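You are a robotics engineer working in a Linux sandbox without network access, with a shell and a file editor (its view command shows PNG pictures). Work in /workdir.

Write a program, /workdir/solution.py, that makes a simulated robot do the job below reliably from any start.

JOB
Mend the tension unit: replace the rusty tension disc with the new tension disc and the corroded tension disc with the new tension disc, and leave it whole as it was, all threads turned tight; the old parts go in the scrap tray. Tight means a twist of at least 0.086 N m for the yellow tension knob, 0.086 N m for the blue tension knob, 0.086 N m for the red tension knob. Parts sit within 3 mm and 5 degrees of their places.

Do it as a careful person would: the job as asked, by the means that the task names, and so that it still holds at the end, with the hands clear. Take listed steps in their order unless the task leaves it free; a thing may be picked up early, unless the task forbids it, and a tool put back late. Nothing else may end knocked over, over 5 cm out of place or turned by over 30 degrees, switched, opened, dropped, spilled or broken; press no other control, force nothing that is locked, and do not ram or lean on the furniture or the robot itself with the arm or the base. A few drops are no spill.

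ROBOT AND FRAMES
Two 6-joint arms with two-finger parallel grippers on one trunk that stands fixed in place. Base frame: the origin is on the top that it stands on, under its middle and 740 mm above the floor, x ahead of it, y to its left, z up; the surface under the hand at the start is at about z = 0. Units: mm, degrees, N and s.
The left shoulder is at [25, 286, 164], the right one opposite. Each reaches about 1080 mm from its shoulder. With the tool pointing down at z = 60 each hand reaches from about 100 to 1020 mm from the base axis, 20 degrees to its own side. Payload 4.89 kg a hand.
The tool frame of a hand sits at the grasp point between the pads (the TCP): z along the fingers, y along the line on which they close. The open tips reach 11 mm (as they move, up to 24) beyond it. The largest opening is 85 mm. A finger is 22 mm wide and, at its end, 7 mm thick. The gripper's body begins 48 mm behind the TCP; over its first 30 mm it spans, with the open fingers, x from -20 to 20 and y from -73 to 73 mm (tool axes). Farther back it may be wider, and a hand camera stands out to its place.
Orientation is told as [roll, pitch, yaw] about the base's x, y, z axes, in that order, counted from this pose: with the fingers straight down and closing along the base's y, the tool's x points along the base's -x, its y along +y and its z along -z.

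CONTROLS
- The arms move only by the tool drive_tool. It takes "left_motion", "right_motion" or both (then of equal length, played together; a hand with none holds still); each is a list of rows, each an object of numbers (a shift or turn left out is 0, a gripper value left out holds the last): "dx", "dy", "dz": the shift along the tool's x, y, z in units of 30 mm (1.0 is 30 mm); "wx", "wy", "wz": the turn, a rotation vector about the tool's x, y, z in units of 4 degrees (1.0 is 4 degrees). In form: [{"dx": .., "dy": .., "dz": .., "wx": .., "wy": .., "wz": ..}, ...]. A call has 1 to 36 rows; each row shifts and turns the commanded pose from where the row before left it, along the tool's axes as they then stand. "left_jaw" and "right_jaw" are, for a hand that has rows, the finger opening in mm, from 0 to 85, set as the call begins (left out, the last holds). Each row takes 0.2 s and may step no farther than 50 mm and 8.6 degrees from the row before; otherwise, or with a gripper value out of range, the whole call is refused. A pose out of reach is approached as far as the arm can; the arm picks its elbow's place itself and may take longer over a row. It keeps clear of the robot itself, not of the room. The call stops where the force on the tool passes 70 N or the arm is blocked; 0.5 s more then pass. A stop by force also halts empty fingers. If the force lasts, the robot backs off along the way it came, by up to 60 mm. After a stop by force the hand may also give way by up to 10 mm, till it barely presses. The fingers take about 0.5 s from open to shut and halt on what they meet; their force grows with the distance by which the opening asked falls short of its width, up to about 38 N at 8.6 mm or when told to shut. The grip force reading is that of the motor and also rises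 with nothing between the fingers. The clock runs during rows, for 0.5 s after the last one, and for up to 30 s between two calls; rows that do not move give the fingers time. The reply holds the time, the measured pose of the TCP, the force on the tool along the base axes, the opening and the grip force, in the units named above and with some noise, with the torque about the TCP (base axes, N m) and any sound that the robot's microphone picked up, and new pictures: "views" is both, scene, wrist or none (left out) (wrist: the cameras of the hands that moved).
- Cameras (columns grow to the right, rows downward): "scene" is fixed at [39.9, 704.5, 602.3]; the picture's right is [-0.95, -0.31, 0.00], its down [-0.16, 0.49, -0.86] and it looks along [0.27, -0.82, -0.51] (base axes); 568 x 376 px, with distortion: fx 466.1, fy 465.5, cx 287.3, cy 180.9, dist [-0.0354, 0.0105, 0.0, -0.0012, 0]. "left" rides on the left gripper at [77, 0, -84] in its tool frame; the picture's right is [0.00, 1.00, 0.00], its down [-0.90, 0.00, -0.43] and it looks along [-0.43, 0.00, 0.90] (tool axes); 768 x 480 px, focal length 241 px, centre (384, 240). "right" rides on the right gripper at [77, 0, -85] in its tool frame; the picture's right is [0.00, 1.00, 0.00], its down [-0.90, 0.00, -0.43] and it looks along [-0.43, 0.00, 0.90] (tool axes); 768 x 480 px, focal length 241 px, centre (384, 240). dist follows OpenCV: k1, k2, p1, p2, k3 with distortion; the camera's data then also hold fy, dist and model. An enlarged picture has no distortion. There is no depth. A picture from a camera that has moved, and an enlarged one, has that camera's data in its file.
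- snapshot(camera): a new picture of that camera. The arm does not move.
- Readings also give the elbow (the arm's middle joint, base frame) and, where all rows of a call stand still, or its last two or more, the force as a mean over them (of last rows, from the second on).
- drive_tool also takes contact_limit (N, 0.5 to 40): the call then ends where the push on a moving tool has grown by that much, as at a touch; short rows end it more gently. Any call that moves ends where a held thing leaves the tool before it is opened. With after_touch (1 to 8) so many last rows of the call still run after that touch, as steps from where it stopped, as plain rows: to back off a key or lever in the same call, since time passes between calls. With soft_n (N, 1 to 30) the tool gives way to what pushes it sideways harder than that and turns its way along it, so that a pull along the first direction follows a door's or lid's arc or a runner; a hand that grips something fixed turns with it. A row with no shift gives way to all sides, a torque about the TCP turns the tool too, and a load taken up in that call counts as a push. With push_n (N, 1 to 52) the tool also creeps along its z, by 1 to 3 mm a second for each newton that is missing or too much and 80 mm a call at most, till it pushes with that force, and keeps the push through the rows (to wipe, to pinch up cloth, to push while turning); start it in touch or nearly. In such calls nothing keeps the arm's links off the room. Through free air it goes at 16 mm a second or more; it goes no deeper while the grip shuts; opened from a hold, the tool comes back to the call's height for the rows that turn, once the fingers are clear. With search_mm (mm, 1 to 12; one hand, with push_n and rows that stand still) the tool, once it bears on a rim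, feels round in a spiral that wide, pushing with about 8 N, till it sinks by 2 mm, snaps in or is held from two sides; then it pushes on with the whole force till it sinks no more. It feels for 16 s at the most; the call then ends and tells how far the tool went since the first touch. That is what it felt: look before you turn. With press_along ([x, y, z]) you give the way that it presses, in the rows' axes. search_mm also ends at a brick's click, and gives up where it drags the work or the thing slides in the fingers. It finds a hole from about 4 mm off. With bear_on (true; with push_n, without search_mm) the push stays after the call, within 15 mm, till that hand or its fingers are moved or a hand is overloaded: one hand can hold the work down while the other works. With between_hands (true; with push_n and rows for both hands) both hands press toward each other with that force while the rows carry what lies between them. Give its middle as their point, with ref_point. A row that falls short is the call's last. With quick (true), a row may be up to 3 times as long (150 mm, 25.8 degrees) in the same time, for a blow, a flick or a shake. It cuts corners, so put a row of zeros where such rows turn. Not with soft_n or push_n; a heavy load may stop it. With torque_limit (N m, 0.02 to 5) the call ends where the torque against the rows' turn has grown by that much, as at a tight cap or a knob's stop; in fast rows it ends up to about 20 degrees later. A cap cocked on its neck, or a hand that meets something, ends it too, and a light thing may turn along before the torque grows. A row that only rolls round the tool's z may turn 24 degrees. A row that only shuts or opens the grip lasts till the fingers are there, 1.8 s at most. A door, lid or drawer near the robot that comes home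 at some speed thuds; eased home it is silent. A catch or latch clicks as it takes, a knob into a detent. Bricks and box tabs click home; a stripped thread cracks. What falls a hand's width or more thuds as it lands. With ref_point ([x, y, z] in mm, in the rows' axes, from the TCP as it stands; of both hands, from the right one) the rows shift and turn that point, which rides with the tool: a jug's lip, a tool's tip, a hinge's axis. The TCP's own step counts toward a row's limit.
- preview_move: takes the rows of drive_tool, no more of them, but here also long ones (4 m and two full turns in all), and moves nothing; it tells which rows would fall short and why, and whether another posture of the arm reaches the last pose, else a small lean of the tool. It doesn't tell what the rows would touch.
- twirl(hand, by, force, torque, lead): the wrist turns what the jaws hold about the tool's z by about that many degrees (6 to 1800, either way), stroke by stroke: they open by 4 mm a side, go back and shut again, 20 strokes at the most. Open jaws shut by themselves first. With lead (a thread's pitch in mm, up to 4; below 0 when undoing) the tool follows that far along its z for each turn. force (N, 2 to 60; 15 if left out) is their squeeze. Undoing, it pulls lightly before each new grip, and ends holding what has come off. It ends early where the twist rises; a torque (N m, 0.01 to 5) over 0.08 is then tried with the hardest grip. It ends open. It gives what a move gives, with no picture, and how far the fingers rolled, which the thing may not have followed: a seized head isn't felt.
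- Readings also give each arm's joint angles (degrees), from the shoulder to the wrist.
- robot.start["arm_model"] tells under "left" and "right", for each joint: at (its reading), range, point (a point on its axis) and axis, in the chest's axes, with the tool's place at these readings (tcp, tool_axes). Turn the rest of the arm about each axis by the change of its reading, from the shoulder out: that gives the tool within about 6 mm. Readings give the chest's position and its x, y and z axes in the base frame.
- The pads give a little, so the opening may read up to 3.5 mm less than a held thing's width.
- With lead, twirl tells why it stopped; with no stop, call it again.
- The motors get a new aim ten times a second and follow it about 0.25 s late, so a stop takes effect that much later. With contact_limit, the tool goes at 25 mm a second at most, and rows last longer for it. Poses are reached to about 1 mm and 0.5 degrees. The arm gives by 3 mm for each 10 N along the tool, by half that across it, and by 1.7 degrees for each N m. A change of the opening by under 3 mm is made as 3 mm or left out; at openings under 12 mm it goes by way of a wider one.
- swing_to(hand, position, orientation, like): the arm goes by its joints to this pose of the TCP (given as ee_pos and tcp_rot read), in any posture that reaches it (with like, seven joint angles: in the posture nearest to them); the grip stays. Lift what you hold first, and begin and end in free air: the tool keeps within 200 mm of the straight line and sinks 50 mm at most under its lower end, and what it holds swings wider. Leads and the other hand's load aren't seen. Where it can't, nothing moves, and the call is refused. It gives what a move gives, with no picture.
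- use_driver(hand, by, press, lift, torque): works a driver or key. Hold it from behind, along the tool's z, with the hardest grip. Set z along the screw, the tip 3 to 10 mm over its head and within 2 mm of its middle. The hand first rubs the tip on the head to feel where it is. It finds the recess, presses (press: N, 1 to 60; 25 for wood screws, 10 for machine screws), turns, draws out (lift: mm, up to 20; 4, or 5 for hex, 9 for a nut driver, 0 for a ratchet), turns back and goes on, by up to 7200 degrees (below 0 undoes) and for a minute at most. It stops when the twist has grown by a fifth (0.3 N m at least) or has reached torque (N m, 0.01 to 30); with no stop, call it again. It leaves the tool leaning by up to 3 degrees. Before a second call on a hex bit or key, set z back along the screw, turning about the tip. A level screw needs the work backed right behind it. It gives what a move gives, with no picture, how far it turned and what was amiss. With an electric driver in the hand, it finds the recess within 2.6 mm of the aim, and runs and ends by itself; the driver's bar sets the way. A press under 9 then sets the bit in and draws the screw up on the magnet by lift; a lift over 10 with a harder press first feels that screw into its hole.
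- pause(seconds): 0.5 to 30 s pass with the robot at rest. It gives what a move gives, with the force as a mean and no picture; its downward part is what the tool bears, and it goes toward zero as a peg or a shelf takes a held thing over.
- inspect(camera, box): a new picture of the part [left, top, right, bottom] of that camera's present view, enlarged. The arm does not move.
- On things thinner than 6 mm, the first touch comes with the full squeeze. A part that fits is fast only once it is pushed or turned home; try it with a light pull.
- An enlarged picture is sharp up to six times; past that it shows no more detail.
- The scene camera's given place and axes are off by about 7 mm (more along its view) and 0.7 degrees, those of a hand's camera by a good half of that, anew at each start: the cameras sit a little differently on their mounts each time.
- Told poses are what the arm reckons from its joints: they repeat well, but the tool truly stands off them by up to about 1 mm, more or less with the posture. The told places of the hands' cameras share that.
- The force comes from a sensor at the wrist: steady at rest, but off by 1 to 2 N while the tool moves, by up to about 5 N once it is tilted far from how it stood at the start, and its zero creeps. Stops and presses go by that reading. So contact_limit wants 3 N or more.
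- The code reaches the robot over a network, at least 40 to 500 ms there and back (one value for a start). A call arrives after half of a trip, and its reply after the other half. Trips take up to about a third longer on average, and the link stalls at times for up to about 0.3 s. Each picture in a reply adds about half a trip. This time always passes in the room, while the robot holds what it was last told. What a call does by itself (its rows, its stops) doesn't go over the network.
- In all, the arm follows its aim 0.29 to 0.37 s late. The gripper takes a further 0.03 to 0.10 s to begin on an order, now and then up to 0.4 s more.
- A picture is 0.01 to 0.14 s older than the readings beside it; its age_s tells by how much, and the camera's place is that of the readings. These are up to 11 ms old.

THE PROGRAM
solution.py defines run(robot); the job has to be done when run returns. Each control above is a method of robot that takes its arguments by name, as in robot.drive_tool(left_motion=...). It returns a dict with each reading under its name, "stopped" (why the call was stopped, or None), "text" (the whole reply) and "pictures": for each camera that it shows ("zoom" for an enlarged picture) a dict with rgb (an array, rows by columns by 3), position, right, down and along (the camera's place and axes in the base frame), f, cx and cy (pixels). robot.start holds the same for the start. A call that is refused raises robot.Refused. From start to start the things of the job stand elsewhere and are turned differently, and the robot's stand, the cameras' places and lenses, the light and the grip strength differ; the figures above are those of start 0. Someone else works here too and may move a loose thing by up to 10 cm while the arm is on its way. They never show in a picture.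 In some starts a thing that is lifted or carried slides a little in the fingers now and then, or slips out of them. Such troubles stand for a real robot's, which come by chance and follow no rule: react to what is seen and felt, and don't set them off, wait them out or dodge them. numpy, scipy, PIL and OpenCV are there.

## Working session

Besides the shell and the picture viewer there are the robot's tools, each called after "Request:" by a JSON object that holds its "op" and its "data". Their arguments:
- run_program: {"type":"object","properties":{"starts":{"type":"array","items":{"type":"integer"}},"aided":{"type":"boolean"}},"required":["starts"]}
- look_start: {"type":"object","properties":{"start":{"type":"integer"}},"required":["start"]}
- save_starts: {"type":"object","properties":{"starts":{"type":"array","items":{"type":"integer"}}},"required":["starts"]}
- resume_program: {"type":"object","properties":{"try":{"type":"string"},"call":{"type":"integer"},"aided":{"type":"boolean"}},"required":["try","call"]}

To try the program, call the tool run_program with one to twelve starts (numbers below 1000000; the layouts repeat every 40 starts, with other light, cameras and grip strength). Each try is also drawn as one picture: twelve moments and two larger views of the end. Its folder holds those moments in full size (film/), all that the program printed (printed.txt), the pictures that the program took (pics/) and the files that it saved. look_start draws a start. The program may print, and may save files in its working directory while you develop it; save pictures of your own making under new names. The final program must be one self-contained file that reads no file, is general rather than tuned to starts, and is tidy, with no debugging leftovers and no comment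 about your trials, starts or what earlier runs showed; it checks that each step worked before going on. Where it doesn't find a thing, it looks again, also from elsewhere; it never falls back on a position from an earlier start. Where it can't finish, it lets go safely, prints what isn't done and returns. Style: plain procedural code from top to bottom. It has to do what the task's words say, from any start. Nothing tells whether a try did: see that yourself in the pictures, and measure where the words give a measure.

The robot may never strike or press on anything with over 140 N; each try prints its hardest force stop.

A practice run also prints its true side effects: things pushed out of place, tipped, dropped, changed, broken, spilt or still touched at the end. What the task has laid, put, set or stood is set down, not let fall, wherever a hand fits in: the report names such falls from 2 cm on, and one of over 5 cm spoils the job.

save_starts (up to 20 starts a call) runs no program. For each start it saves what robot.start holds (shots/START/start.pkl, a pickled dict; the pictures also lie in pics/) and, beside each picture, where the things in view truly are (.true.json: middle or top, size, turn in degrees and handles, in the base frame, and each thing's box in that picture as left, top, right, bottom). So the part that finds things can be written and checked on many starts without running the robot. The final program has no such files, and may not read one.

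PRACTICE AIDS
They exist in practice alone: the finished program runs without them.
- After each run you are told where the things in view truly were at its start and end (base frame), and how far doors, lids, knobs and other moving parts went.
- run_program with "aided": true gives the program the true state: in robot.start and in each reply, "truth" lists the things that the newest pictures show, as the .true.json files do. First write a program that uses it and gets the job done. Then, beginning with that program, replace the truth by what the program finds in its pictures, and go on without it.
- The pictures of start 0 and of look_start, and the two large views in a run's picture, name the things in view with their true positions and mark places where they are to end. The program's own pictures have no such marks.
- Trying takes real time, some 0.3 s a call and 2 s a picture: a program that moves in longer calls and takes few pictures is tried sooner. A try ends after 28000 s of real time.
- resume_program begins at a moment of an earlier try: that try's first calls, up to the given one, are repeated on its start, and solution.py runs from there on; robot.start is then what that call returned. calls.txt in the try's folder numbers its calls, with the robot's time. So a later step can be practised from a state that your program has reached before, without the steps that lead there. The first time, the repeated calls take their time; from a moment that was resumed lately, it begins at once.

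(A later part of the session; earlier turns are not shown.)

Request:
{"op": "run_program", "data": {"starts": [2,8,11,12,14,15,16,18,19,21,22,24], "aided": true}}

```text
start 2: the program ran to its end; ended at 1548 s after 802 calls; force stops 0; side effects: none; picture: runs/022_start2/film.png
truly, at the start (base frame, mm): tension disc middle [420.0, -110.0, 23.0], turned -90.0 degrees; tension disc middle [320.0, 125.0, 59.0], turned -90.0 degrees; tension spring middle [320.0, 125.0, 70.0], turned -90.0 degrees; tension disc middle [320.0, 60.0, 55.0], turned -90.0 degrees; tension disc middle [320.0, 60.0, 59.0], turned -90.0 degrees; tension spring middle [320.0, 60.0, 70.0], turned -90.0 degrees; tension disc middle [420.0, -180.0, 23.0], turned -90.0 degrees; tension disc middle [320.0, -5.0, 59.0], turned -90.0 degrees; tension spring middle [320.0, -5.0, 70.0], turned -90.0 degrees; yellow tension knob middle [320.0, 125.0, 87.0], turned -90.0 degrees; blue tension knob middle [320.0, 60.0, 87.0], turned -90.0 degrees; red tension knob middle [320.0, -5.0, 87.0], turned -90.0 degrees; rusty tension disc middle [320.0, 125.0, 55.0], turned -90.0 degrees; corroded tension disc middle [320.0, -5.0, 55.0], turned -90.0 degrees; tray top [340.0, 275.0, 13.0], turned 0.0 degrees; tension unit leaflet middle [627.0, -17.0, 133.0], turned -87.0 degrees
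truly, at the end (base frame, mm): tension disc middle [318.0, 118.0, 55.0], turned -90.0 degrees; tension disc middle [319.0, 119.0, 59.0], turned -90.0 degrees; tension spring middle [319.0, 118.0, 70.0], turned -90.0 degrees; tension disc middle [319.0, 53.0, 55.0], turned -90.0 degrees; tension disc middle [319.0, 53.0, 59.0], turned -90.0 degrees; tension spring middle [319.0, 53.0, 70.0], turned -90.0 degrees; tension disc middle [319.0, -12.0, 55.0], turned -88.0 degrees; tension disc middle [319.0, -11.0, 59.0], turned -79.0 degrees; tension spring middle [319.0, -11.0, 70.0], turned -80.0 degrees; yellow tension knob middle [319.0, 118.0, 87.0], turned 129.0 degrees; blue tension knob middle [319.0, 53.0, 87.0], turned -91.0 degrees; red tension knob middle [319.0, -12.0, 87.0], turned 142.0 degrees; rusty tension disc middle [378.0, 272.0, 15.0], turned -170.0 degrees; corroded tension disc middle [339.0, 277.0, 15.0], turned -89.0 degrees; tray top [340.0, 275.0, 13.0], turned 0.0 degrees; tension bracket middle [319.0, 53.0, 50.0], turned -90.0 degrees
Looking again: the rusty disc is not where it was put.
Looking again: the rusty disc could not be gripped.
The rusty disc lies in the scrap tray.
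The unit has been moved.
The yellow knob holds a twist of 0.17 N m.
The corroded disc lies in the scrap tray.
The red knob holds a twist of 0.17 N m.
The blue knob holds a twist of 0.17 N m.
The tension unit is mended.

start 8: the program ran to its end; ended at 1497 s after 950 calls; force stops 0; side effects: none; picture: runs/022_start8/film.png
truly, at the start (base frame, mm): tension disc middle [320.0, -160.0, 23.0], turned -90.0 degrees; tension disc middle [220.0, 75.0, 59.0], turned -90.0 degrees; tension spring middle [220.0, 75.0, 70.0], turned -90.0 degrees; tension disc middle [220.0, 10.0, 55.0], turned -90.0 degrees; tension disc middle [220.0, 10.0, 59.0], turned -90.0 degrees; tension spring middle [220.0, 10.0, 70.0], turned -90.0 degrees; tension disc middle [320.0, -230.0, 23.0], turned -90.0 degrees; tension disc middle [220.0, -55.0, 59.0], turned -90.0 degrees; tension spring middle [220.0, -55.0, 70.0], turned -90.0 degrees; yellow tension knob middle [220.0, 75.0, 87.0], turned -90.0 degrees; blue tension knob middle [220.0, 10.0, 87.0], turned -90.0 degrees; red tension knob middle [220.0, -55.0, 87.0], turned -90.0 degrees; rusty tension disc middle [220.0, 75.0, 55.0], turned -90.0 degrees; tray top [240.0, 225.0, 13.0], turned 0.0 degrees; tension unit leaflet middle [520.0, 82.0, 133.0], turned -88.0 degrees; scrap tray middle [240.0, 225.0, 20.0], turned 0.0 degrees
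truly, at the end (base frame, mm): tension disc middle [219.0, 75.0, 55.0], turned -91.0 degrees; tension disc middle [219.0, 75.0, 59.0], turned -90.0 degrees; tension spring middle [218.0, 74.0, 70.0], turned -90.0 degrees; tension disc middle [219.0, 10.0, 55.0], turned -90.0 degrees; tension disc middle [219.0, 10.0, 59.0], turned -90.0 degrees; tension spring middle [219.0, 10.0, 70.0], turned -90.0 degrees; tension disc middle [219.0, -55.0, 55.0], turned -90.0 degrees; tension disc middle [219.0, -55.0, 59.0], turned -90.0 degrees; tension spring middle [219.0, -55.0, 70.0], turned 95.0 degrees; yellow tension knob middle [219.0, 75.0, 87.0], turned -23.0 degrees; blue tension knob middle [219.0, 10.0, 87.0], turned -97.0 degrees; red tension knob middle [219.0, -55.0, 87.0], turned 138.0 degrees; rusty tension disc middle [276.0, 226.0, 15.0], turned -89.0 degrees; corroded tension disc middle [238.0, 225.0, 15.0], turned -90.0 degrees; tray top [240.0, 225.0, 13.0], turned 0.0 degrees; tension bracket middle [219.0, 10.0, 50.0], turned -90.0 degrees
Looking again: the yellow knob has slipped out of the fingers.
Looking again: the yellow post's spring has slipped out of the fingers.
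The rusty disc lies in the scrap tray.
Looking again: the yellow post's spring has slipped out of the fingers.
The yellow knob holds a twist of 0.17 N m.
Looking again: the red post's spring has slipped out of the fingers.
Looking again: the red post's spring has slipped out of the fingers.
Looking again: the red post's upper disc has slipped out of the fingers.
The corroded disc lies in the scrap tray.
Looking again: the red post's spring has slipped out of the fingers.
Looking again: the red knob has slipped out of the fingers.
The red knob holds a twist of 0.17 N m.
The blue knob holds a twist of 0.17 N m.
The tension unit is mended.

start 11: the program ran to its end; ended at 1895 s after 1041 calls; force stops 0; side effects: none; picture: runs/022_start11/film.png
truly, at the start (base frame, mm): tension disc middle [320.0, -160.0, 23.0], turned -90.0 degrees; tension disc middle [220.0, 75.0, 59.0], turned -90.0 degrees; tension spring middle [220.0, 75.0, 70.0], turned -90.0 degrees; tension disc middle [220.0, 10.0, 55.0], turned -90.0 degrees; tension disc middle [220.0, 10.0, 59.0], turned -90.0 degrees; tension spring middle [220.0, 10.0, 70.0], turned -90.0 degrees; tension disc middle [320.0, -230.0, 23.0], turned -90.0 degrees; tension disc middle [220.0, -55.0, 59.0], turned -90.0 degrees; tension spring middle [220.0, -55.0, 70.0], turned -90.0 degrees; yellow tension knob middle [220.0, 75.0, 87.0], turned -90.0 degrees; blue tension knob middle [220.0, 10.0, 87.0], turned -90.0 degrees; red tension knob middle [220.0, -55.0, 87.0], turned -90.0 degrees; tray top [240.0, 225.0, 13.0], turned 0.0 degrees; tension unit leaflet middle [540.0, 30.0, 133.0], turned -88.0 degrees
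truly, at the end (base frame, mm): tension disc middle [220.0, 77.0, 55.0], turned -89.0 degrees; tension disc middle [220.0, 13.0, 55.0], turned -90.0 degrees; tension disc middle [220.0, 13.0, 59.0], turned -90.0 degrees; tension spring middle [220.0, 13.0, 70.0], turned -90.0 degrees; tension disc middle [219.0, -53.0, 55.0], turned -90.0 degrees; tension disc middle [219.0, -53.0, 59.0], turned -90.0 degrees; tension spring middle [312.0, -26.0, 17.0], turned 149.0 degrees; blue tension knob middle [220.0, 13.0, 87.0], turned -90.0 degrees; red tension knob middle [333.0, 9.0, 17.0], turned 143.0 degrees; corroded tension disc middle [238.0, 226.0, 15.0], turned -90.0 degrees; tray top [240.0, 225.0, 13.0], turned 0.0 degrees; tension bracket middle [220.0, 13.0, 50.0], turned -90.0 degrees; repair board middle [260.0, 10.0, 15.0], turned -90.0 degrees; tension unit leaflet middle [540.0, 30.0, 133.0], turned -88.0 degrees
Looking again: the yellow post's upper disc has slipped out of the fingers.
The rusty disc lies in the scrap tray.
Looking again: the yellow post's spring has slipped out of the fingers.
The yellow knob holds a twist of 0.17 N m.
Looking again: the red post's spring has slipped out of the fingers.
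Looking again: the corroded disc has slipped out of the fingers.
The corroded disc lies in the scrap tray.
Looking again: the new disc has slipped out of the fingers.
Looking again: the red post's spring has slipped out of the fingers.
The unit has been moved.
Looking again: the red post's spring could not be gripped.
Looking again: the red post's spring could not be gripped.
Looking again: the red post's spring could not be gripped.
Looking again: the red post's spring could not be gripped.
Looking again: the red post's spring could not be gripped.
Looking again: the red post's spring could not be gripped.
Looking again: the red post's spring could not be gripped.
Looking again: the red post's spring could not be gripped.
Looking again: the red post's spring could not be gripped.
Looking again: the red post's spring could not be gripped.
Looking again: the red post's spring could not be gripped.
Stopped: the red post's spring was lost again and again. Not done: replacing the corroded disc, checking that all knobs are tight.

start 12: the program ran to its end; ended at 486 s after 284 calls; force stops 0; side effects: none; picture: runs/022_start12/film.png
truly, at the start (base frame, mm): tension disc middle [320.0, -160.0, 23.0], turned -90.0 degrees; tension disc middle [220.0, 75.0, 59.0], turned -90.0 degrees; tension disc middle [220.0, 10.0, 59.0], turned -90.0 degrees; tension disc middle [320.0, -230.0, 23.0], turned -90.0 degrees; tension disc middle [220.0, -55.0, 59.0], turned -90.0 degrees; yellow tension knob middle [220.0, 75.0, 87.0], turned -90.0 degrees; blue tension knob middle [220.0, 10.0, 87.0], turned -90.0 degrees; red tension knob middle [220.0, -55.0, 87.0], turned -90.0 degrees; tray top [240.0, 225.0, 13.0], turned 0.0 degrees; tension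 unit leaflet middle [519.0, 38.0, 133.0], turned -89.0 degrees; scrap tray middle [240.0, 225.0, 20.0], turned 0.0 degrees; repair board middle [260.0, 10.0, 15.0], turned -90.0 degrees
truly, at the end (base frame, mm): tension disc middle [320.0, -160.0, 23.0], turned -90.0 degrees; tension disc middle [333.0, 12.0, 27.0], turned -90.0 degrees; tension spring middle [332.0, -47.0, 18.0], turned -90.0 degrees; tension disc middle [220.0, 10.0, 55.0], turned -90.0 degrees; tension disc middle [220.0, 10.0, 59.0], turned -90.0 degrees; tension spring middle [220.0, 10.0, 70.0], turned -90.0 degrees; tension disc middle [320.0, -230.0, 23.0], turned -90.0 degrees; tension disc middle [220.0, -55.0, 59.0], turned -90.0 degrees; tension spring middle [220.0, -55.0, 70.0], turned -90.0 degrees; yellow tension knob middle [333.0, 11.0, 17.0], turned 131.0 degrees; blue tension knob middle [220.0, 10.0, 87.0], turned -90.0 degrees; red tension knob middle [220.0, -55.0, 87.0], turned -90.0 degrees; rusty tension disc middle [369.0, 116.0, 11.0], turned -87.0 degrees; corroded tension disc middle [220.0, -55.0, 55.0], turned -90.0 degrees; tray top [240.0, 225.0, 13.0], turned 0.0 degrees; tension unit leaflet middle [519.0, 38.0, 133.0], turned -89.0 degrees
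Looking again: the yellow post's spring has slipped out of the fingers.
Looking again: the rusty disc has slipped out of the fingers.
Looking again: the rusty disc could not be gripped.
Stopped: the right hand did not reach [370. 117.  67.] (out of reach). Not done: replacing the rusty disc, replacing the corroded disc, checking that all knobs are tight.

start 14: the program ran to its end; ended at 1254 s after 817 calls; force stops 0; side effects: tn unit was pushed out of place; picture: runs/022_start14/film.png
truly, at the start (base frame, mm): tension disc middle [420.0, -110.0, 23.0], turned -90.0 degrees; tension disc middle [320.0, 125.0, 59.0], turned -90.0 degrees; tension spring middle [320.0, 125.0, 70.0], turned -90.0 degrees; tension disc middle [320.0, 60.0, 55.0], turned -90.0 degrees; tension disc middle [320.0, 60.0, 59.0], turned -90.0 degrees; tension spring middle [320.0, 60.0, 70.0], turned -90.0 degrees; tension disc middle [420.0, -180.0, 23.0], turned -90.0 degrees; tension disc middle [320.0, -5.0, 59.0], turned -90.0 degrees; tension spring middle [320.0, -5.0, 70.0], turned -90.0 degrees; yellow tension knob middle [320.0, 125.0, 87.0], turned -90.0 degrees; blue tension knob middle [320.0, 60.0, 87.0], turned -90.0 degrees; red tension knob middle [320.0, -5.0, 87.0], turned -90.0 degrees; rusty tension disc middle [320.0, 125.0, 55.0], turned -90.0 degrees; corroded tension disc middle [320.0, -5.0, 55.0], turned -90.0 degrees; tray top [340.0, 275.0, 13.0], turned 0.0 degrees; tension unit leaflet middle [618.0, -2.0, 133.0], turned -89.0 degrees
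truly, at the end (base frame, mm): tension disc middle [320.0, 74.0, 55.0], turned -91.0 degrees; tension disc middle [321.0, 74.0, 59.0], turned -91.0 degrees; tension spring middle [321.0, 74.0, 70.0], turned -91.0 degrees; tension disc middle [320.0, 9.0, 55.0], turned -90.0 degrees; tension disc middle [320.0, 9.0, 59.0], turned -91.0 degrees; tension spring middle [320.0, 9.0, 70.0], turned -91.0 degrees; tension disc middle [319.0, -56.0, 55.0], turned -91.0 degrees; tension disc middle [319.0, -56.0, 59.0], turned -89.0 degrees; tension spring middle [320.0, -56.0, 70.0], turned -89.0 degrees; yellow tension knob middle [320.0, 74.0, 87.0], turned 128.0 degrees; blue tension knob middle [320.0, 9.0, 87.0], turned -99.0 degrees; red tension knob middle [319.0, -56.0, 87.0], turned 133.0 degrees; rusty tension disc middle [379.0, 271.0, 15.0], turned -90.0 degrees; corroded tension disc middle [340.0, 276.0, 15.0], turned -90.0 degrees; tray top [340.0, 275.0, 13.0], turned 0.0 degrees; tension bracket middle [320.0, 9.0, 50.0], turned -90.0 degrees
Looking again: the rusty disc is not where it was put.
The rusty disc lies in the scrap tray.
Looking again: the yellow post's spring is not where it was.
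The unit has been moved.
The yellow knob holds a twist of 0.17 N m.
The corroded disc lies in the scrap tray.
The unit has been moved.
The red knob holds a twist of 0.17 N m.
The blue knob holds a twist of 0.17 N m.
The tension unit is mended.

start 15: the program ran to its end; ended at 1565 s after 947 calls; force stops 0; side effects: none; picture: runs/022_start15/film.png
truly, at the start (base frame, mm): tension disc middle [320.0, -160.0, 23.0], turned -90.0 degrees; tension disc middle [220.0, 75.0, 59.0], turned -90.0 degrees; tension disc middle [220.0, 10.0, 59.0], turned -90.0 degrees; tension disc middle [320.0, -230.0, 23.0], turned -90.0 degrees; tension disc middle [220.0, -55.0, 59.0], turned -90.0 degrees; yellow tension knob middle [220.0, 75.0, 87.0], turned -90.0 degrees; blue tension knob middle [220.0, 10.0, 87.0], turned -90.0 degrees; red tension knob middle [220.0, -55.0, 87.0], turned -90.0 degrees; tray top [240.0, 225.0, 13.0], turned 0.0 degrees; tension unit leaflet middle [524.0, -19.0, 133.0], turned -88.0 degrees
truly, at the end (base frame, mm): tension disc middle [219.0, 76.0, 55.0], turned -90.0 degrees; tension disc middle [219.0, 76.0, 59.0], turned -90.0 degrees; tension spring middle [220.0, 75.0, 70.0], turned -90.0 degrees; tension disc middle [219.0, 11.0, 59.0], turned -90.0 degrees; tension disc middle [219.0, -54.0, 55.0], turned -90.0 degrees; tension disc middle [219.0, -54.0, 59.0], turned -89.0 degrees; tension spring middle [220.0, -55.0, 70.0], turned -90.0 degrees; yellow tension knob middle [219.0, 76.0, 87.0], turned 118.0 degrees; blue tension knob middle [219.0, 11.0, 87.0], turned -94.0 degrees; red tension knob middle [219.0, -54.0, 87.0], turned 136.0 degrees; rusty tension disc middle [277.0, 226.0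, 15.0], turned -90.0 degrees; corroded tension disc middle [238.0, 226.0, 15.0], turned -89.0 degrees; tray top [240.0, 225.0, 13.0], turned 0.0 degrees; tension bracket middle [219.0, 11.0, 50.0], turned -90.0 degrees; repair board middle [260.0, 10.0, 15.0], turned -90.0 degrees; scrap tray middle [240.0, 225.0, 20.0], turned 0.0 degrees
Looking again: the yellow post's spring has slipped out of the fingers.
The rusty disc lies in the scrap tray.
Looking again: the new disc has slipped out of the fingers.
Looking again: the yellow post's spring has slipped out of the fingers.
Looking again: the yellow post's spring has slipped out of the fingers.
The yellow knob holds a twist of 0.17 N m.
Looking again: the red knob has slipped out of the fingers.
Looking again: the red post's spring has slipped out of the fingers.
Looking again: the red post's upper disc has slipped out of the fingers.
The corroded disc lies in the scrap tray.
Looking again: the red post's upper disc has slipped out of the fingers.
Looking again: the red post's spring has slipped out of the fingers.
Looking again: the red knob has slipped out of the fingers.
The red knob holds a twist of 0.17 N m.
The blue knob holds a twist of 0.17 N m.
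The tension unit is mended.

start 16: the program ran to its end; ended at 656 s after 433 calls; force stops 0; side effects: none; picture: runs/022_start16/film.png
truly, at the start (base frame, mm): tension disc middle [320.0, -110.0, 23.0], turned -90.0 degrees; tension disc middle [220.0, 125.0, 59.0], turned -90.0 degrees; tension disc middle [220.0, 60.0, 59.0], turned -90.0 degrees; tension disc middle [320.0, -180.0, 23.0], turned -90.0 degrees; tension disc middle [220.0, -5.0, 59.0], turned -90.0 degrees; yellow tension knob middle [220.0, 125.0, 87.0], turned -90.0 degrees; blue tension knob middle [220.0, 60.0, 87.0], turned -90.0 degrees; red tension knob middle [220.0, -5.0, 87.0], turned -90.0 degrees; tray top [240.0, 275.0, 13.0], turned 0.0 degrees; tension unit leaflet middle [522.0, 182.0, 133.0], turned -89.0 degrees; scrap tray middle [240.0, 275.0, 20.0], turned 0.0 degrees
truly, at the end (base frame, mm): tension disc middle [220.0, 92.0, 55.0], turned -90.0 degrees; tension disc middle [220.0, 153.0, 11.0], turned -90.0 degrees; tension spring middle [220.0, 92.0, 66.0], turned -89.0 degrees; tension disc middle [220.0, 27.0, 59.0], turned -90.0 degrees; tension spring middle [220.0, 27.0, 70.0], turned -90.0 degrees; tension disc middle [320.0, -180.0, 23.0], turned -90.0 degrees; tension disc middle [220.0, -38.0, 59.0], turned -90.0 degrees; tension spring middle [220.0, -38.0, 70.0], turned -90.0 degrees; yellow tension knob middle [334.0, 59.0, 17.0], turned 130.0 degrees; blue tension knob middle [220.0, 27.0, 87.0], turned -90.0 degrees; red tension knob middle [220.0, -38.0, 87.0], turned -90.0 degrees; rusty tension disc middle [277.0, 272.0, 15.0], turned -90.0 degrees; corroded tension disc middle [220.0, -38.0, 55.0], turned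 -90.0 degrees; tray top [240.0, 275.0, 13.0], turned 0.0 degrees; tension bracket middle [220.0, 27.0, 50.0], turned -90.0 degrees; repair board middle [260.0, 60.0, 15.0], turned -90.0 degrees
Looking again: the rusty disc is not where it was put.
The rusty disc lies in the scrap tray.
The unit has been moved.
Stopped: the yellow post's spring would not go onto its post. Not done: replacing the rusty disc, replacing the corroded disc, checking that all knobs are tight.

start 18: the program ran to its end; ended at 1503 s after 903 calls; force stops 0; side effects: none; picture: runs/022_start18/film.png
truly, at the start (base frame, mm): tension disc middle [320.0, -160.0, 23.0], turned -90.0 degrees; tension disc middle [220.0, 75.0, 59.0], turned -90.0 degrees; tension spring middle [220.0, 75.0, 70.0], turned -90.0 degrees; tension disc middle [220.0, 10.0, 55.0], turned -90.0 degrees; tension disc middle [220.0, 10.0, 59.0], turned -90.0 degrees; tension spring middle [220.0, 10.0, 70.0], turned -90.0 degrees; tension disc middle [320.0, -230.0, 23.0], turned -90.0 degrees; tension disc middle [220.0, -55.0, 59.0], turned -90.0 degrees; tension spring middle [220.0, -55.0, 70.0], turned -90.0 degrees; yellow tension knob middle [220.0, 75.0, 87.0], turned -90.0 degrees; blue tension knob middle [220.0, 10.0, 87.0], turned -90.0 degrees; red tension knob middle [220.0, -55.0, 87.0], turned -90.0 degrees; rusty tension disc middle [220.0, 75.0, 55.0], turned -90.0 degrees; corroded tension disc middle [220.0, -55.0, 55.0], turned -90.0 degrees; tray top [240.0, 225.0, 13.0], turned 0.0 degrees; tension unit leaflet middle [535.0, -62.0, 133.0], turned -91.0 degrees
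truly, at the end (base frame, mm): tension disc middle [220.0, 75.0, 55.0], turned -90.0 degrees; tension disc middle [220.0, 74.0, 59.0], turned -90.0 degrees; tension spring middle [220.0, 75.0, 70.0], turned -90.0 degrees; tension disc middle [219.0, 9.0, 55.0], turned -90.0 degrees; tension disc middle [219.0, 9.0, 59.0], turned -90.0 degrees; tension spring middle [219.0, 9.0, 70.0], turned -90.0 degrees; tension disc middle [219.0, -56.0, 55.0], turned -91.0 degrees; tension disc middle [219.0, -56.0, 59.0], turned -91.0 degrees; tension spring middle [220.0, -56.0, 70.0], turned -91.0 degrees; yellow tension knob middle [220.0, 74.0, 87.0], turned 121.0 degrees; blue tension knob middle [219.0, 9.0, 87.0], turned -92.0 degrees; red tension knob middle [219.0, -56.0, 87.0], turned 132.0 degrees; rusty tension disc middle [276.0, 225.0, 15.0], turned -89.0 degrees; corroded tension disc middle [237.0, 225.0, 15.0], turned -90.0 degrees; tray top [240.0, 225.0, 13.0], turned 0.0 degrees; tension bracket middle [219.0, 9.0, 50.0], turned -90.0 degrees
Looking again: the rusty disc has slipped out of the fingers.
The rusty disc lies in the scrap tray.
Looking again: the yellow post's spring has slipped out of the fingers.
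Looking again: the yellow knob has slipped out of the fingers.
The yellow knob holds a twist of 0.17 N m.
The corroded disc lies in the scrap tray.
Looking again: the new disc has slipped out of the fingers.
Looking again: the red post's upper disc has slipped out of the fingers.
Looking again: the red knob has slipped out of the fingers.
Looking again: the red knob could not be gripped.
Looking again: the red knob has slipped out of the fingers.
The red knob holds a twist of 0.17 N m.
The blue knob holds a twist of 0.17 N m.
The tension unit is mended.

start 19: the program ran to its end; ended at 615 s after 450 calls; force stops 0; side effects: none; picture: runs/022_start19/film.png
truly, at the start (base frame, mm): tension disc middle [320.0, -110.0, 23.0], turned -90.0 degrees; tension disc middle [220.0, 125.0, 59.0], turned -90.0 degrees; tension disc middle [220.0, 60.0, 59.0], turned -90.0 degrees; tension disc middle [320.0, -180.0, 23.0], turned -90.0 degrees; tension disc middle [220.0, -5.0, 59.0], turned -90.0 degrees; yellow tension knob middle [220.0, 125.0, 87.0], turned -90.0 degrees; blue tension knob middle [220.0, 60.0, 87.0], turned -90.0 degrees; red tension knob middle [220.0, -5.0, 87.0], turned -90.0 degrees; tray top [240.0, 275.0, 13.0], turned 0.0 degrees; tension unit leaflet middle [516.0, 32.0, 133.0], turned -90.0 degrees; scrap tray middle [240.0, 275.0, 20.0], turned 0.0 degrees
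truly, at the end (base frame, mm): tension disc middle [221.0, 124.0, 55.0], turned -126.0 degrees; tension disc middle [220.0, 124.0, 59.0], turned -90.0 degrees; tension spring middle [221.0, 124.0, 70.0], turned -88.0 degrees; tension disc middle [221.0, 59.0, 59.0], turned -90.0 degrees; tension spring middle [221.0, 59.0, 70.0], turned -90.0 degrees; tension disc middle [320.0, -180.0, 23.0], turned -90.0 degrees; tension disc middle [220.0, -6.0, 59.0], turned -90.0 degrees; tension spring middle [220.0, -6.0, 70.0], turned -90.0 degrees; yellow tension knob middle [135.0, 141.0, 17.0], turned 142.0 degrees; blue tension knob middle [221.0, 59.0, 87.0], turned -90.0 degrees; red tension knob middle [220.0, -6.0, 87.0], turned -90.0 degrees; rusty tension disc middle [278.0, 275.0, 15.0], turned -90.0 degrees; corroded tension disc middle [220.0, -6.0, 55.0], turned -90.0 degrees; tray top [240.0, 275.0, 13.0], turned 0.0 degrees; tension bracket middle [221.0, 59.0, 50.0], turned -90.0 degrees; repair board middle [260.0, 60.0, 15.0], turned -90.0 degrees
The rusty disc lies in the scrap tray.
Looking again: the new disc has slipped out of the fingers.
Looking again: the yellow post's spring has slipped out of the fingers.
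Looking again: the yellow knob has slipped out of the fingers.
Stopped: the yellow knob could not be gripped. Not done: replacing the rusty disc, replacing the corroded disc, checking that all knobs are tight.

start 21: the program ran to its end; ended at 1028 s after 584 calls; force stops 0; side effects: none; picture: runs/022_start21/film.png
truly, at the start (base frame, mm): tension disc middle [320.0, -160.0, 23.0], turned -90.0 degrees; tension disc middle [220.0, 75.0, 59.0], turned -90.0 degrees; tension spring middle [220.0, 75.0, 70.0], turned -90.0 degrees; tension disc middle [220.0, 10.0, 55.0], turned -90.0 degrees; tension disc middle [220.0, 10.0, 59.0], turned -90.0 degrees; tension spring middle [220.0, 10.0, 70.0], turned -90.0 degrees; tension disc middle [320.0, -230.0, 23.0], turned -90.0 degrees; tension disc middle [220.0, -55.0, 59.0], turned -90.0 degrees; tension spring middle [220.0, -55.0, 70.0], turned -90.0 degrees; yellow tension knob middle [220.0, 75.0, 87.0], turned -90.0 degrees; blue tension knob middle [220.0, 10.0, 87.0], turned -90.0 degrees; red tension knob middle [220.0, -55.0, 87.0], turned -90.0 degrees; rusty tension disc middle [220.0, 75.0, 55.0], turned -90.0 degrees; tray top [240.0, 225.0, 13.0], turned 0.0 degrees; tension unit leaflet middle [531.0, -64.0, 133.0], turned -92.0 degrees; scrap tray middle [240.0, 225.0, 20.0], turned 0.0 degrees
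truly, at the end (base frame, mm): tension disc middle [221.0, 75.0, 55.0], turned -90.0 degrees; tension disc middle [220.0, 75.0, 59.0], turned -90.0 degrees; tension spring middle [221.0, 75.0, 70.0], turned -91.0 degrees; tension disc middle [220.0, 10.0, 55.0], turned -90.0 degrees; tension disc middle [220.0, 10.0, 59.0], turned -90.0 degrees; tension spring middle [220.0, 10.0, 70.0], turned -90.0 degrees; tension disc middle [320.0, -230.0, 23.0], turned -90.0 degrees; tension disc middle [220.0, -55.0, 59.0], turned -90.0 degrees; tension spring middle [220.0, -55.0, 70.0], turned -90.0 degrees; yellow tension knob middle [220.0, 75.0, 87.0], turned 123.0 degrees; blue tension knob middle [220.0, 10.0, 87.0], turned -90.0 degrees; red tension knob middle [427.0, 39.0, 13.0], turned 114.0 degrees; rusty tension disc middle [277.0, 225.0, 15.0], turned -90.0 degrees; corroded tension disc middle [220.0, -55.0, 55.0], turned -90.0 degrees; tray top [240.0, 225.0, 13.0], turned 0.0 degrees; scrap tray middle [240.0, 225.0, 20.0], turned 0.0 degrees
The rusty disc lies in the scrap tray.
Looking again: the new disc has slipped out of the fingers.
Looking again: the yellow post's upper disc has slipped out of the fingers.
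Looking again: the yellow post's spring is not where it was.
The yellow knob holds a twist of 0.17 N m.
Looking again: the red knob has slipped out of the fingers.
Stopped: the red knob was not found again. Not done: replacing the corroded disc, checking that all knobs are tight.

start 22: the program ran to its end; ended at 1502 s after 796 calls; force stops 0; side effects: none; picture: runs/022_start22/film.png
truly, at the start (base frame, mm): tension disc middle [320.0, -160.0, 23.0], turned -90.0 degrees; tension disc middle [220.0, 75.0, 59.0], turned -90.0 degrees; tension spring middle [220.0, 75.0, 70.0], turned -90.0 degrees; tension disc middle [220.0, 10.0, 55.0], turned -90.0 degrees; tension disc middle [220.0, 10.0, 59.0], turned -90.0 degrees; tension spring middle [220.0, 10.0, 70.0], turned -90.0 degrees; tension disc middle [320.0, -230.0, 23.0], turned -90.0 degrees; tension disc middle [220.0, -55.0, 59.0], turned -90.0 degrees; tension spring middle [220.0, -55.0, 70.0], turned -90.0 degrees; yellow tension knob middle [220.0, 75.0, 87.0], turned -90.0 degrees; blue tension knob middle [220.0, 10.0, 87.0], turned -90.0 degrees; red tension knob middle [220.0, -55.0, 87.0], turned -90.0 degrees; rusty tension disc middle [220.0, 75.0, 55.0], turned -90.0 degrees; tray top [240.0, 225.0, 13.0], turned 0.0 degrees; tension unit leaflet middle [531.0, -9.0, 133.0], turned -88.0 degrees; scrap tray middle [240.0, 225.0, 20.0], turned 0.0 degrees
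truly, at the end (base frame, mm): tension disc middle [219.0, 37.0, 55.0], turned -91.0 degrees; tension disc middle [219.0, 37.0, 59.0], turned -91.0 degrees; tension spring middle [219.0, 37.0, 70.0], turned -89.0 degrees; tension disc middle [218.0, -28.0, 55.0], turned -91.0 degrees; tension disc middle [218.0, -28.0, 59.0], turned -91.0 degrees; tension spring middle [218.0, -28.0, 70.0], turned -91.0 degrees; tension disc middle [218.0, -93.0, 55.0], turned -90.0 degrees; tension disc middle [218.0, -93.0, 59.0], turned -90.0 degrees; tension spring middle [218.0, -93.0, 70.0], turned -90.0 degrees; yellow tension knob middle [219.0, 37.0, 87.0], turned 119.0 degrees; blue tension knob middle [218.0, -28.0, 87.0], turned -93.0 degrees; red tension knob middle [217.0, -93.0, 87.0], turned 131.0 degrees; rusty tension disc middle [278.0, 222.0, 15.0], turned -90.0 degrees; corroded tension disc middle [238.0, 225.0, 15.0], turned -90.0 degrees; tray top [240.0, 225.0, 13.0], turned 0.0 degrees; tension bracket middle [218.0, -28.0, 50.0], turned -91.0 degrees
Looking again: the rusty disc is not where it was put.
The rusty disc lies in the scrap tray.
Looking again: the yellow post's spring is not where it was.
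The unit has been moved.
The yellow knob holds a twist of 0.17 N m.
The corroded disc lies in the scrap tray.
The unit has been moved.
The red knob holds a twist of 0.17 N m.
The blue knob holds a twist of 0.17 N m.
The tension unit is mended.

start 24: the program ran to its end; ended at 1381 s after 852 calls; force stops 0; side effects: none; picture: runs/022_start24/film.png
truly, at the start (base frame, mm): tension disc middle [320.0, -160.0, 23.0], turned -90.0 degrees; tension disc middle [220.0, 75.0, 59.0], turned -90.0 degrees; tension spring middle [220.0, 75.0, 70.0], turned -90.0 degrees; tension disc middle [220.0, 10.0, 55.0], turned -90.0 degrees; tension disc middle [220.0, 10.0, 59.0], turned -90.0 degrees; tension spring middle [220.0, 10.0, 70.0], turned -90.0 degrees; tension disc middle [320.0, -230.0, 23.0], turned -90.0 degrees; tension disc middle [220.0, -55.0, 59.0], turned -90.0 degrees; tension spring middle [220.0, -55.0, 70.0], turned -90.0 degrees; yellow tension knob middle [220.0, 75.0, 87.0], turned -90.0 degrees; blue tension knob middle [220.0, 10.0, 87.0], turned -90.0 degrees; red tension knob middle [220.0, -55.0, 87.0], turned -90.0 degrees; rusty tension disc middle [220.0, 75.0, 55.0], turned -90.0 degrees; corroded tension disc middle [220.0, -55.0, 55.0], turned -90.0 degrees; tray top [240.0, 225.0, 13.0], turned 0.0 degrees; tension unit leaflet middle [526.0, 28.0, 133.0], turned -88.0 degrees
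truly, at the end (base frame, mm): tension disc middle [222.0, 71.0, 55.0], turned -90.0 degrees; tension disc middle [222.0, 71.0, 59.0], turned -90.0 degrees; tension spring middle [222.0, 71.0, 70.0], turned -90.0 degrees; tension disc middle [222.0, 6.0, 55.0], turned -90.0 degrees; tension disc middle [222.0, 6.0, 59.0], turned -90.0 degrees; tension spring middle [222.0, 6.0, 70.0], turned -90.0 degrees; tension disc middle [222.0, -59.0, 55.0], turned -90.0 degrees; tension disc middle [222.0, -59.0, 59.0], turned -90.0 degrees; tension spring middle [221.0, -59.0, 70.0], turned -101.0 degrees; yellow tension knob middle [222.0, 71.0, 87.0], turned -30.0 degrees; blue tension knob middle [222.0, 6.0, 87.0], turned -100.0 degrees; red tension knob middle [222.0, -59.0, 87.0], turned -25.0 degrees; rusty tension disc middle [278.0, 224.0, 15.0], turned -90.0 degrees; corroded tension disc middle [242.0, 224.0, 15.0], turned -91.0 degrees; tray top [241.0, 225.0, 13.0], turned 0.0 degrees; tension bracket middle [222.0, 6.0, 50.0], turned -90.0 degrees
Looking again: the yellow knob has slipped out of the fingers.
Looking again: the yellow post's spring has slipped out of the fingers.
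The rusty disc lies in the scrap tray.
Looking again: the yellow post's spring has slipped out of the fingers.
The yellow knob holds a twist of 0.17 N m.
Looking again: the red knob has slipped out of the fingers.
The unit has been moved.
Looking again: the red post's spring has slipped out of the fingers.
The unit has been moved.
Looking again: the red post's upper disc has slipped out of the fingers.
The corroded disc lies in the scrap tray.
Looking again: the red knob has slipped out of the fingers.
The red knob holds a twist of 0.17 N m.
The unit has been moved.
The blue knob holds a twist of 0.17 N m.
The tension unit is mended.
```

```bash
cd /workdir; f(){ sed -E "s/name=(yellow|red) post.s //; s/, offset=[^}]*//; s/view#/#/" | cut -c1-${1:-170}; }; echo == 12; tail -32 runs/022_start12/log.txt | f; echo == 19; tail -30 runs/022_start19/log.txt | f
```

```text
== 12
    reach_for({name=rusty disc, top=[334.31, 74.57, 12.86], axis=[0.01, 0.0, 1.0]}, 7.500) = True
    . #250 t=425.1 [333.9, 74.8, 32.8] [0.0, 0.0, 0.0] F [0.5, 0.8, 2.9] gap 21.2 
    . #251 t=426.9 [334.0, 74.8, 31.9] [0.0, 0.0, 0.0] F [0.5, 0.9, 0.3] gap 41.1 
  ! pick Lost('the rusty disc could not be gripped')
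  > follow_unit() t=426.9
    locate(#254, knob, [220.31, 10.37, 94.94], 12) = {top=[220.28, 10.27, 94.94], axis=[-0.0, -0.0, 1.0], seen=0.776, score=0.842}
    locate(#255, knob, [220.32, -54.7, 94.94], 12) = {top=[220.48, -54.78, 94.94], axis=[-0.0, 0.0, 1.0], seen=0.703, score=0.786}
  > find_again({name=rusty disc, top=[334.31, 74.57, 12.86], axis=[0.01, 0.0, 1.0]}) t=431.3
    > places_like({name=rusty disc, top=[334.31, 74.57, 12.86], axis=[0.01, 0.0, 1.0]}, [334.31, 74.57, 8.94], 120, 128) t=434.5
    places_like() = [[369.51, 116.97, 12.94]]
    > pinpoint(disc, [369.51, 116.97, 12.94], 0.450) t=434.5
      locate(#260, disc, [369.51, 116.97, 12.94], 10, [-12, -8, -4, 0, 4, 8], True, 0.450, [[0, 0], [22.000, 0.000], [15.556, 15.556], [0.000, 22.000], [-15.556, 15.556],
      locate(#262, disc, [369.51, 116.97, 12.94], 10, [-12, -8, -4, 0, 4, 8], True, 0.450, [[0, 0], [22.000, 0.000], [15.556, 15.556], [0.000, 22.000], [-15.556, 15.556],
    pinpoint() = {top=[369.92, 116.99, 13.39], axis=[0.0, -0.0, 1.0], seen=0.557, score=0.799}
  > pick({name=rusty disc, top=[369.92, 116.99, 13.39], axis=[0.0, -0.0, 1.0]}) t=442.4
    roomiest_grip({name=rusty disc, top=[369.92, 116.99, 13.39], axis=[0.0, -0.0, 1.0]}, []) = [0, 0]
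      . #273 t=464.7 [370.3, 117.4, 31.0] [-0.1, -0.1, 0.3] F [1.1, -1.4, 9.2] gap 41.1 
      . #274 t=465.9 [370.3, 117.1, 31.0] [0.1, -0.1, 0.3] F [1.3, -0.4, 11.7] gap 41.1 
      . #275 t=467.1 [370.3, 117.5, 30.9] [-0.1, -0.1, 0.3] F [0.4, -1.4, 13.9] gap 41.1 
      . #276 t=468.4 [370.3, 117.1, 30.9] [0.1, -0.1, 0.3] F [0.1, -0.7, 16.3] gap 41.7 
      . #277 t=469.6 [370.3, 117.0, 30.9] [0.1, -0.1, 0.3] F [2.7, -0.7, 17.9] gap 41.7 
      . #278 t=470.8 [370.2, 117.0, 30.8] [0.1, -0.1, 0.3] F [2.2, -1.0, 20.2] gap 41.7 
      . #279 t=472.0 [370.2, 117.0, 30.8] [0.1, -0.1, 0.3] F [2.2, -1.1, 20.4] gap 41.7 
    reach_for({name=rusty disc, top=[369.92, 116.99, 13.39], axis=[0.0, -0.0, 1.0]}, 7.500) = True
    . #280 t=474.1 [369.9, 116.8, 32.2] [-0.1, -0.1, 0.3] F [0.8, -1.6, 25.0] gap 29.9 
  > scrap({name=rusty disc, top=[369.92, 116.99, 13.39], axis=[0.0, -0.0, 1.0]}) t=474.1
  ! scrap Trouble('the right hand did not reach [370. 117.  67.] (out of reach)')
! replace_disc Trouble('the right hand did not reach [370. 117.  67.] (out of reach)')
> withdraw() t=476.0
  . #282 t=480.2 [368.6, 116.3, 32.1] [-0.1, 0.3, 0.3] F [-0.2, 0.4, 1.2] gap 29.9 stopped in row 17 (right hand): 
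  . #283 t=482.0 [368.6, 116.3, 32.1] [-0.1, 0.3, 0.3] F [-0.1, 0.6, 0.7] gap 39.6 
mount [-3.61 -4.07  3.8  -0.06 -0.14 -0.56] real 815
== 19
    places_like() = [[325.38, 124.0, 25.14]]
    > pinpoint(knob, [325.38, 124.0, 25.14], 0.450) t=527.0
      locate(#392, knob, [325.38, 124.0, 25.14], 10, [-12, -8, -4, 0, 4, 8], True, 0.450, [[0, 0]]) = {top=[325.26, 124.3, 24.61], axis=[0.07, 0.1, 0.99], seen=0.745, sco
      locate(#394, knob, [325.38, 124.0, 25.14], 10, [-12, -8, -4, 0, 4, 8], True, 0.450, [[0, 0]]) = {top=[325.16, 123.75, 25.06], axis=[0.05, -0.1, 0.99], seen=0.740, s
    pinpoint() = {top=[325.04, 123.97, 25.62], axis=[0.06, -0.0, 1.0], seen=0.740, score=0.662}
  > pick({name=yellow knob, top=[325.04, 123.97, 25.62], axis=[0.06, -0.0, 1.0]}) t=532.0
    roomiest_grip({name=yellow knob, top=[325.04, 123.97, 25.62], axis=[0.06, -0.0, 1.0]}, []) = [0, 0]
    reach_for({name=yellow knob, top=[325.04, 123.97, 25.62], axis=[0.06, -0.0, 1.0]}, 13.000) = True
    . #407 t=552.1 [325.3, 123.7, 36.7] [0.1, -0.1, 0.2] F [0.2, -0.4, 0.3] gap 24.8 
  > thread_on({name=yellow knob, top=[325.04, 123.97, 25.62], axis=[0.06, -0.0, 1.0]}) t=552.1
    > look_in_hand({name=yellow knob, top=[325.04, 123.97, 25.62], axis=[0.06, -0.0, 1.0]}) t=558.0
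      locate(#412, knob, [220.25, 125.13, 124.06], 10) = {top=[221.53, 124.69, 122.32], axis=[0.01, 0.01, 1.0], seen=0.583, score=0.516}
    look_in_hand() = True
    . #422 t=568.8 [220.5, 125.2, 117.5] [0.1, 0.0, 0.2] F [0.0, -0.4, -0.2] gap 24.8 stopped in row 10 (right hand): 
    . #423 t=580.4 [221.2, 123.2, 106.4] [0.4, -0.4, 0.1] F [-0.1, 0.1, 0.7] gap 24.8 ght hand): it sank and bears again, or is held from two sides; the com
    > follow_unit() t=580.4
      locate(#426, knob, [220.5, 59.84, 95.14], 12) = {top=[221.11, 59.06, 95.14], axis=[-0.0, -0.0, 1.0], seen=0.745, score=0.836}
      locate(#427, knob, [220.65, -5.22, 95.14], 12) = {top=[220.83, -5.97, 95.14], axis=[-0.0, 0.0, 1.0], seen=0.766, score=0.814}
    > look_in_hand({name=yellow knob, top=[325.04, 123.97, 25.62], axis=[0.06, -0.0, 1.0]}) t=591.6
      locate(#433, knob, [221.53, 124.69, 122.32], 10) = {top=[224.26, 124.61, 119.11], axis=[-0.03, 0.09, 1.0], seen=0.578, score=0.514}
    look_in_hand() = True
    . #443 t=602.8 [217.1, 123.5, 117.9] [5.4, 1.9, 0.3] F [-0.3, -0.1, 0.4] gap 24.8 stopped in row 3 (right hand): 
    . #444 t=604.4 [217.1, 123.5, 117.8] [5.4, 1.9, 0.3] F [-0.2, -0.2, 0.3] gap 35.3 
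  > screw_down(yellow) t=604.4
    . #448 t=610.9 [221.0, 124.6, 114.2] [0.1, 0.2, -141.9] F [0.1, -1.4, 5.3] gap 0.0 
  ! screw_down Trouble('the yellow knob could not be gripped')
! replace_disc Trouble('the yellow knob could not be gripped')
> withdraw() t=610.9
  . #449 t=612.8 [221.0, 124.6, 114.2] [0.0, 0.2, -141.9] F [0.0, 0.0, 0.3] gap 10.1 
mount [ 0.98 -2.44 -2.06  0.01 -0.44  0.07] real 1070
```

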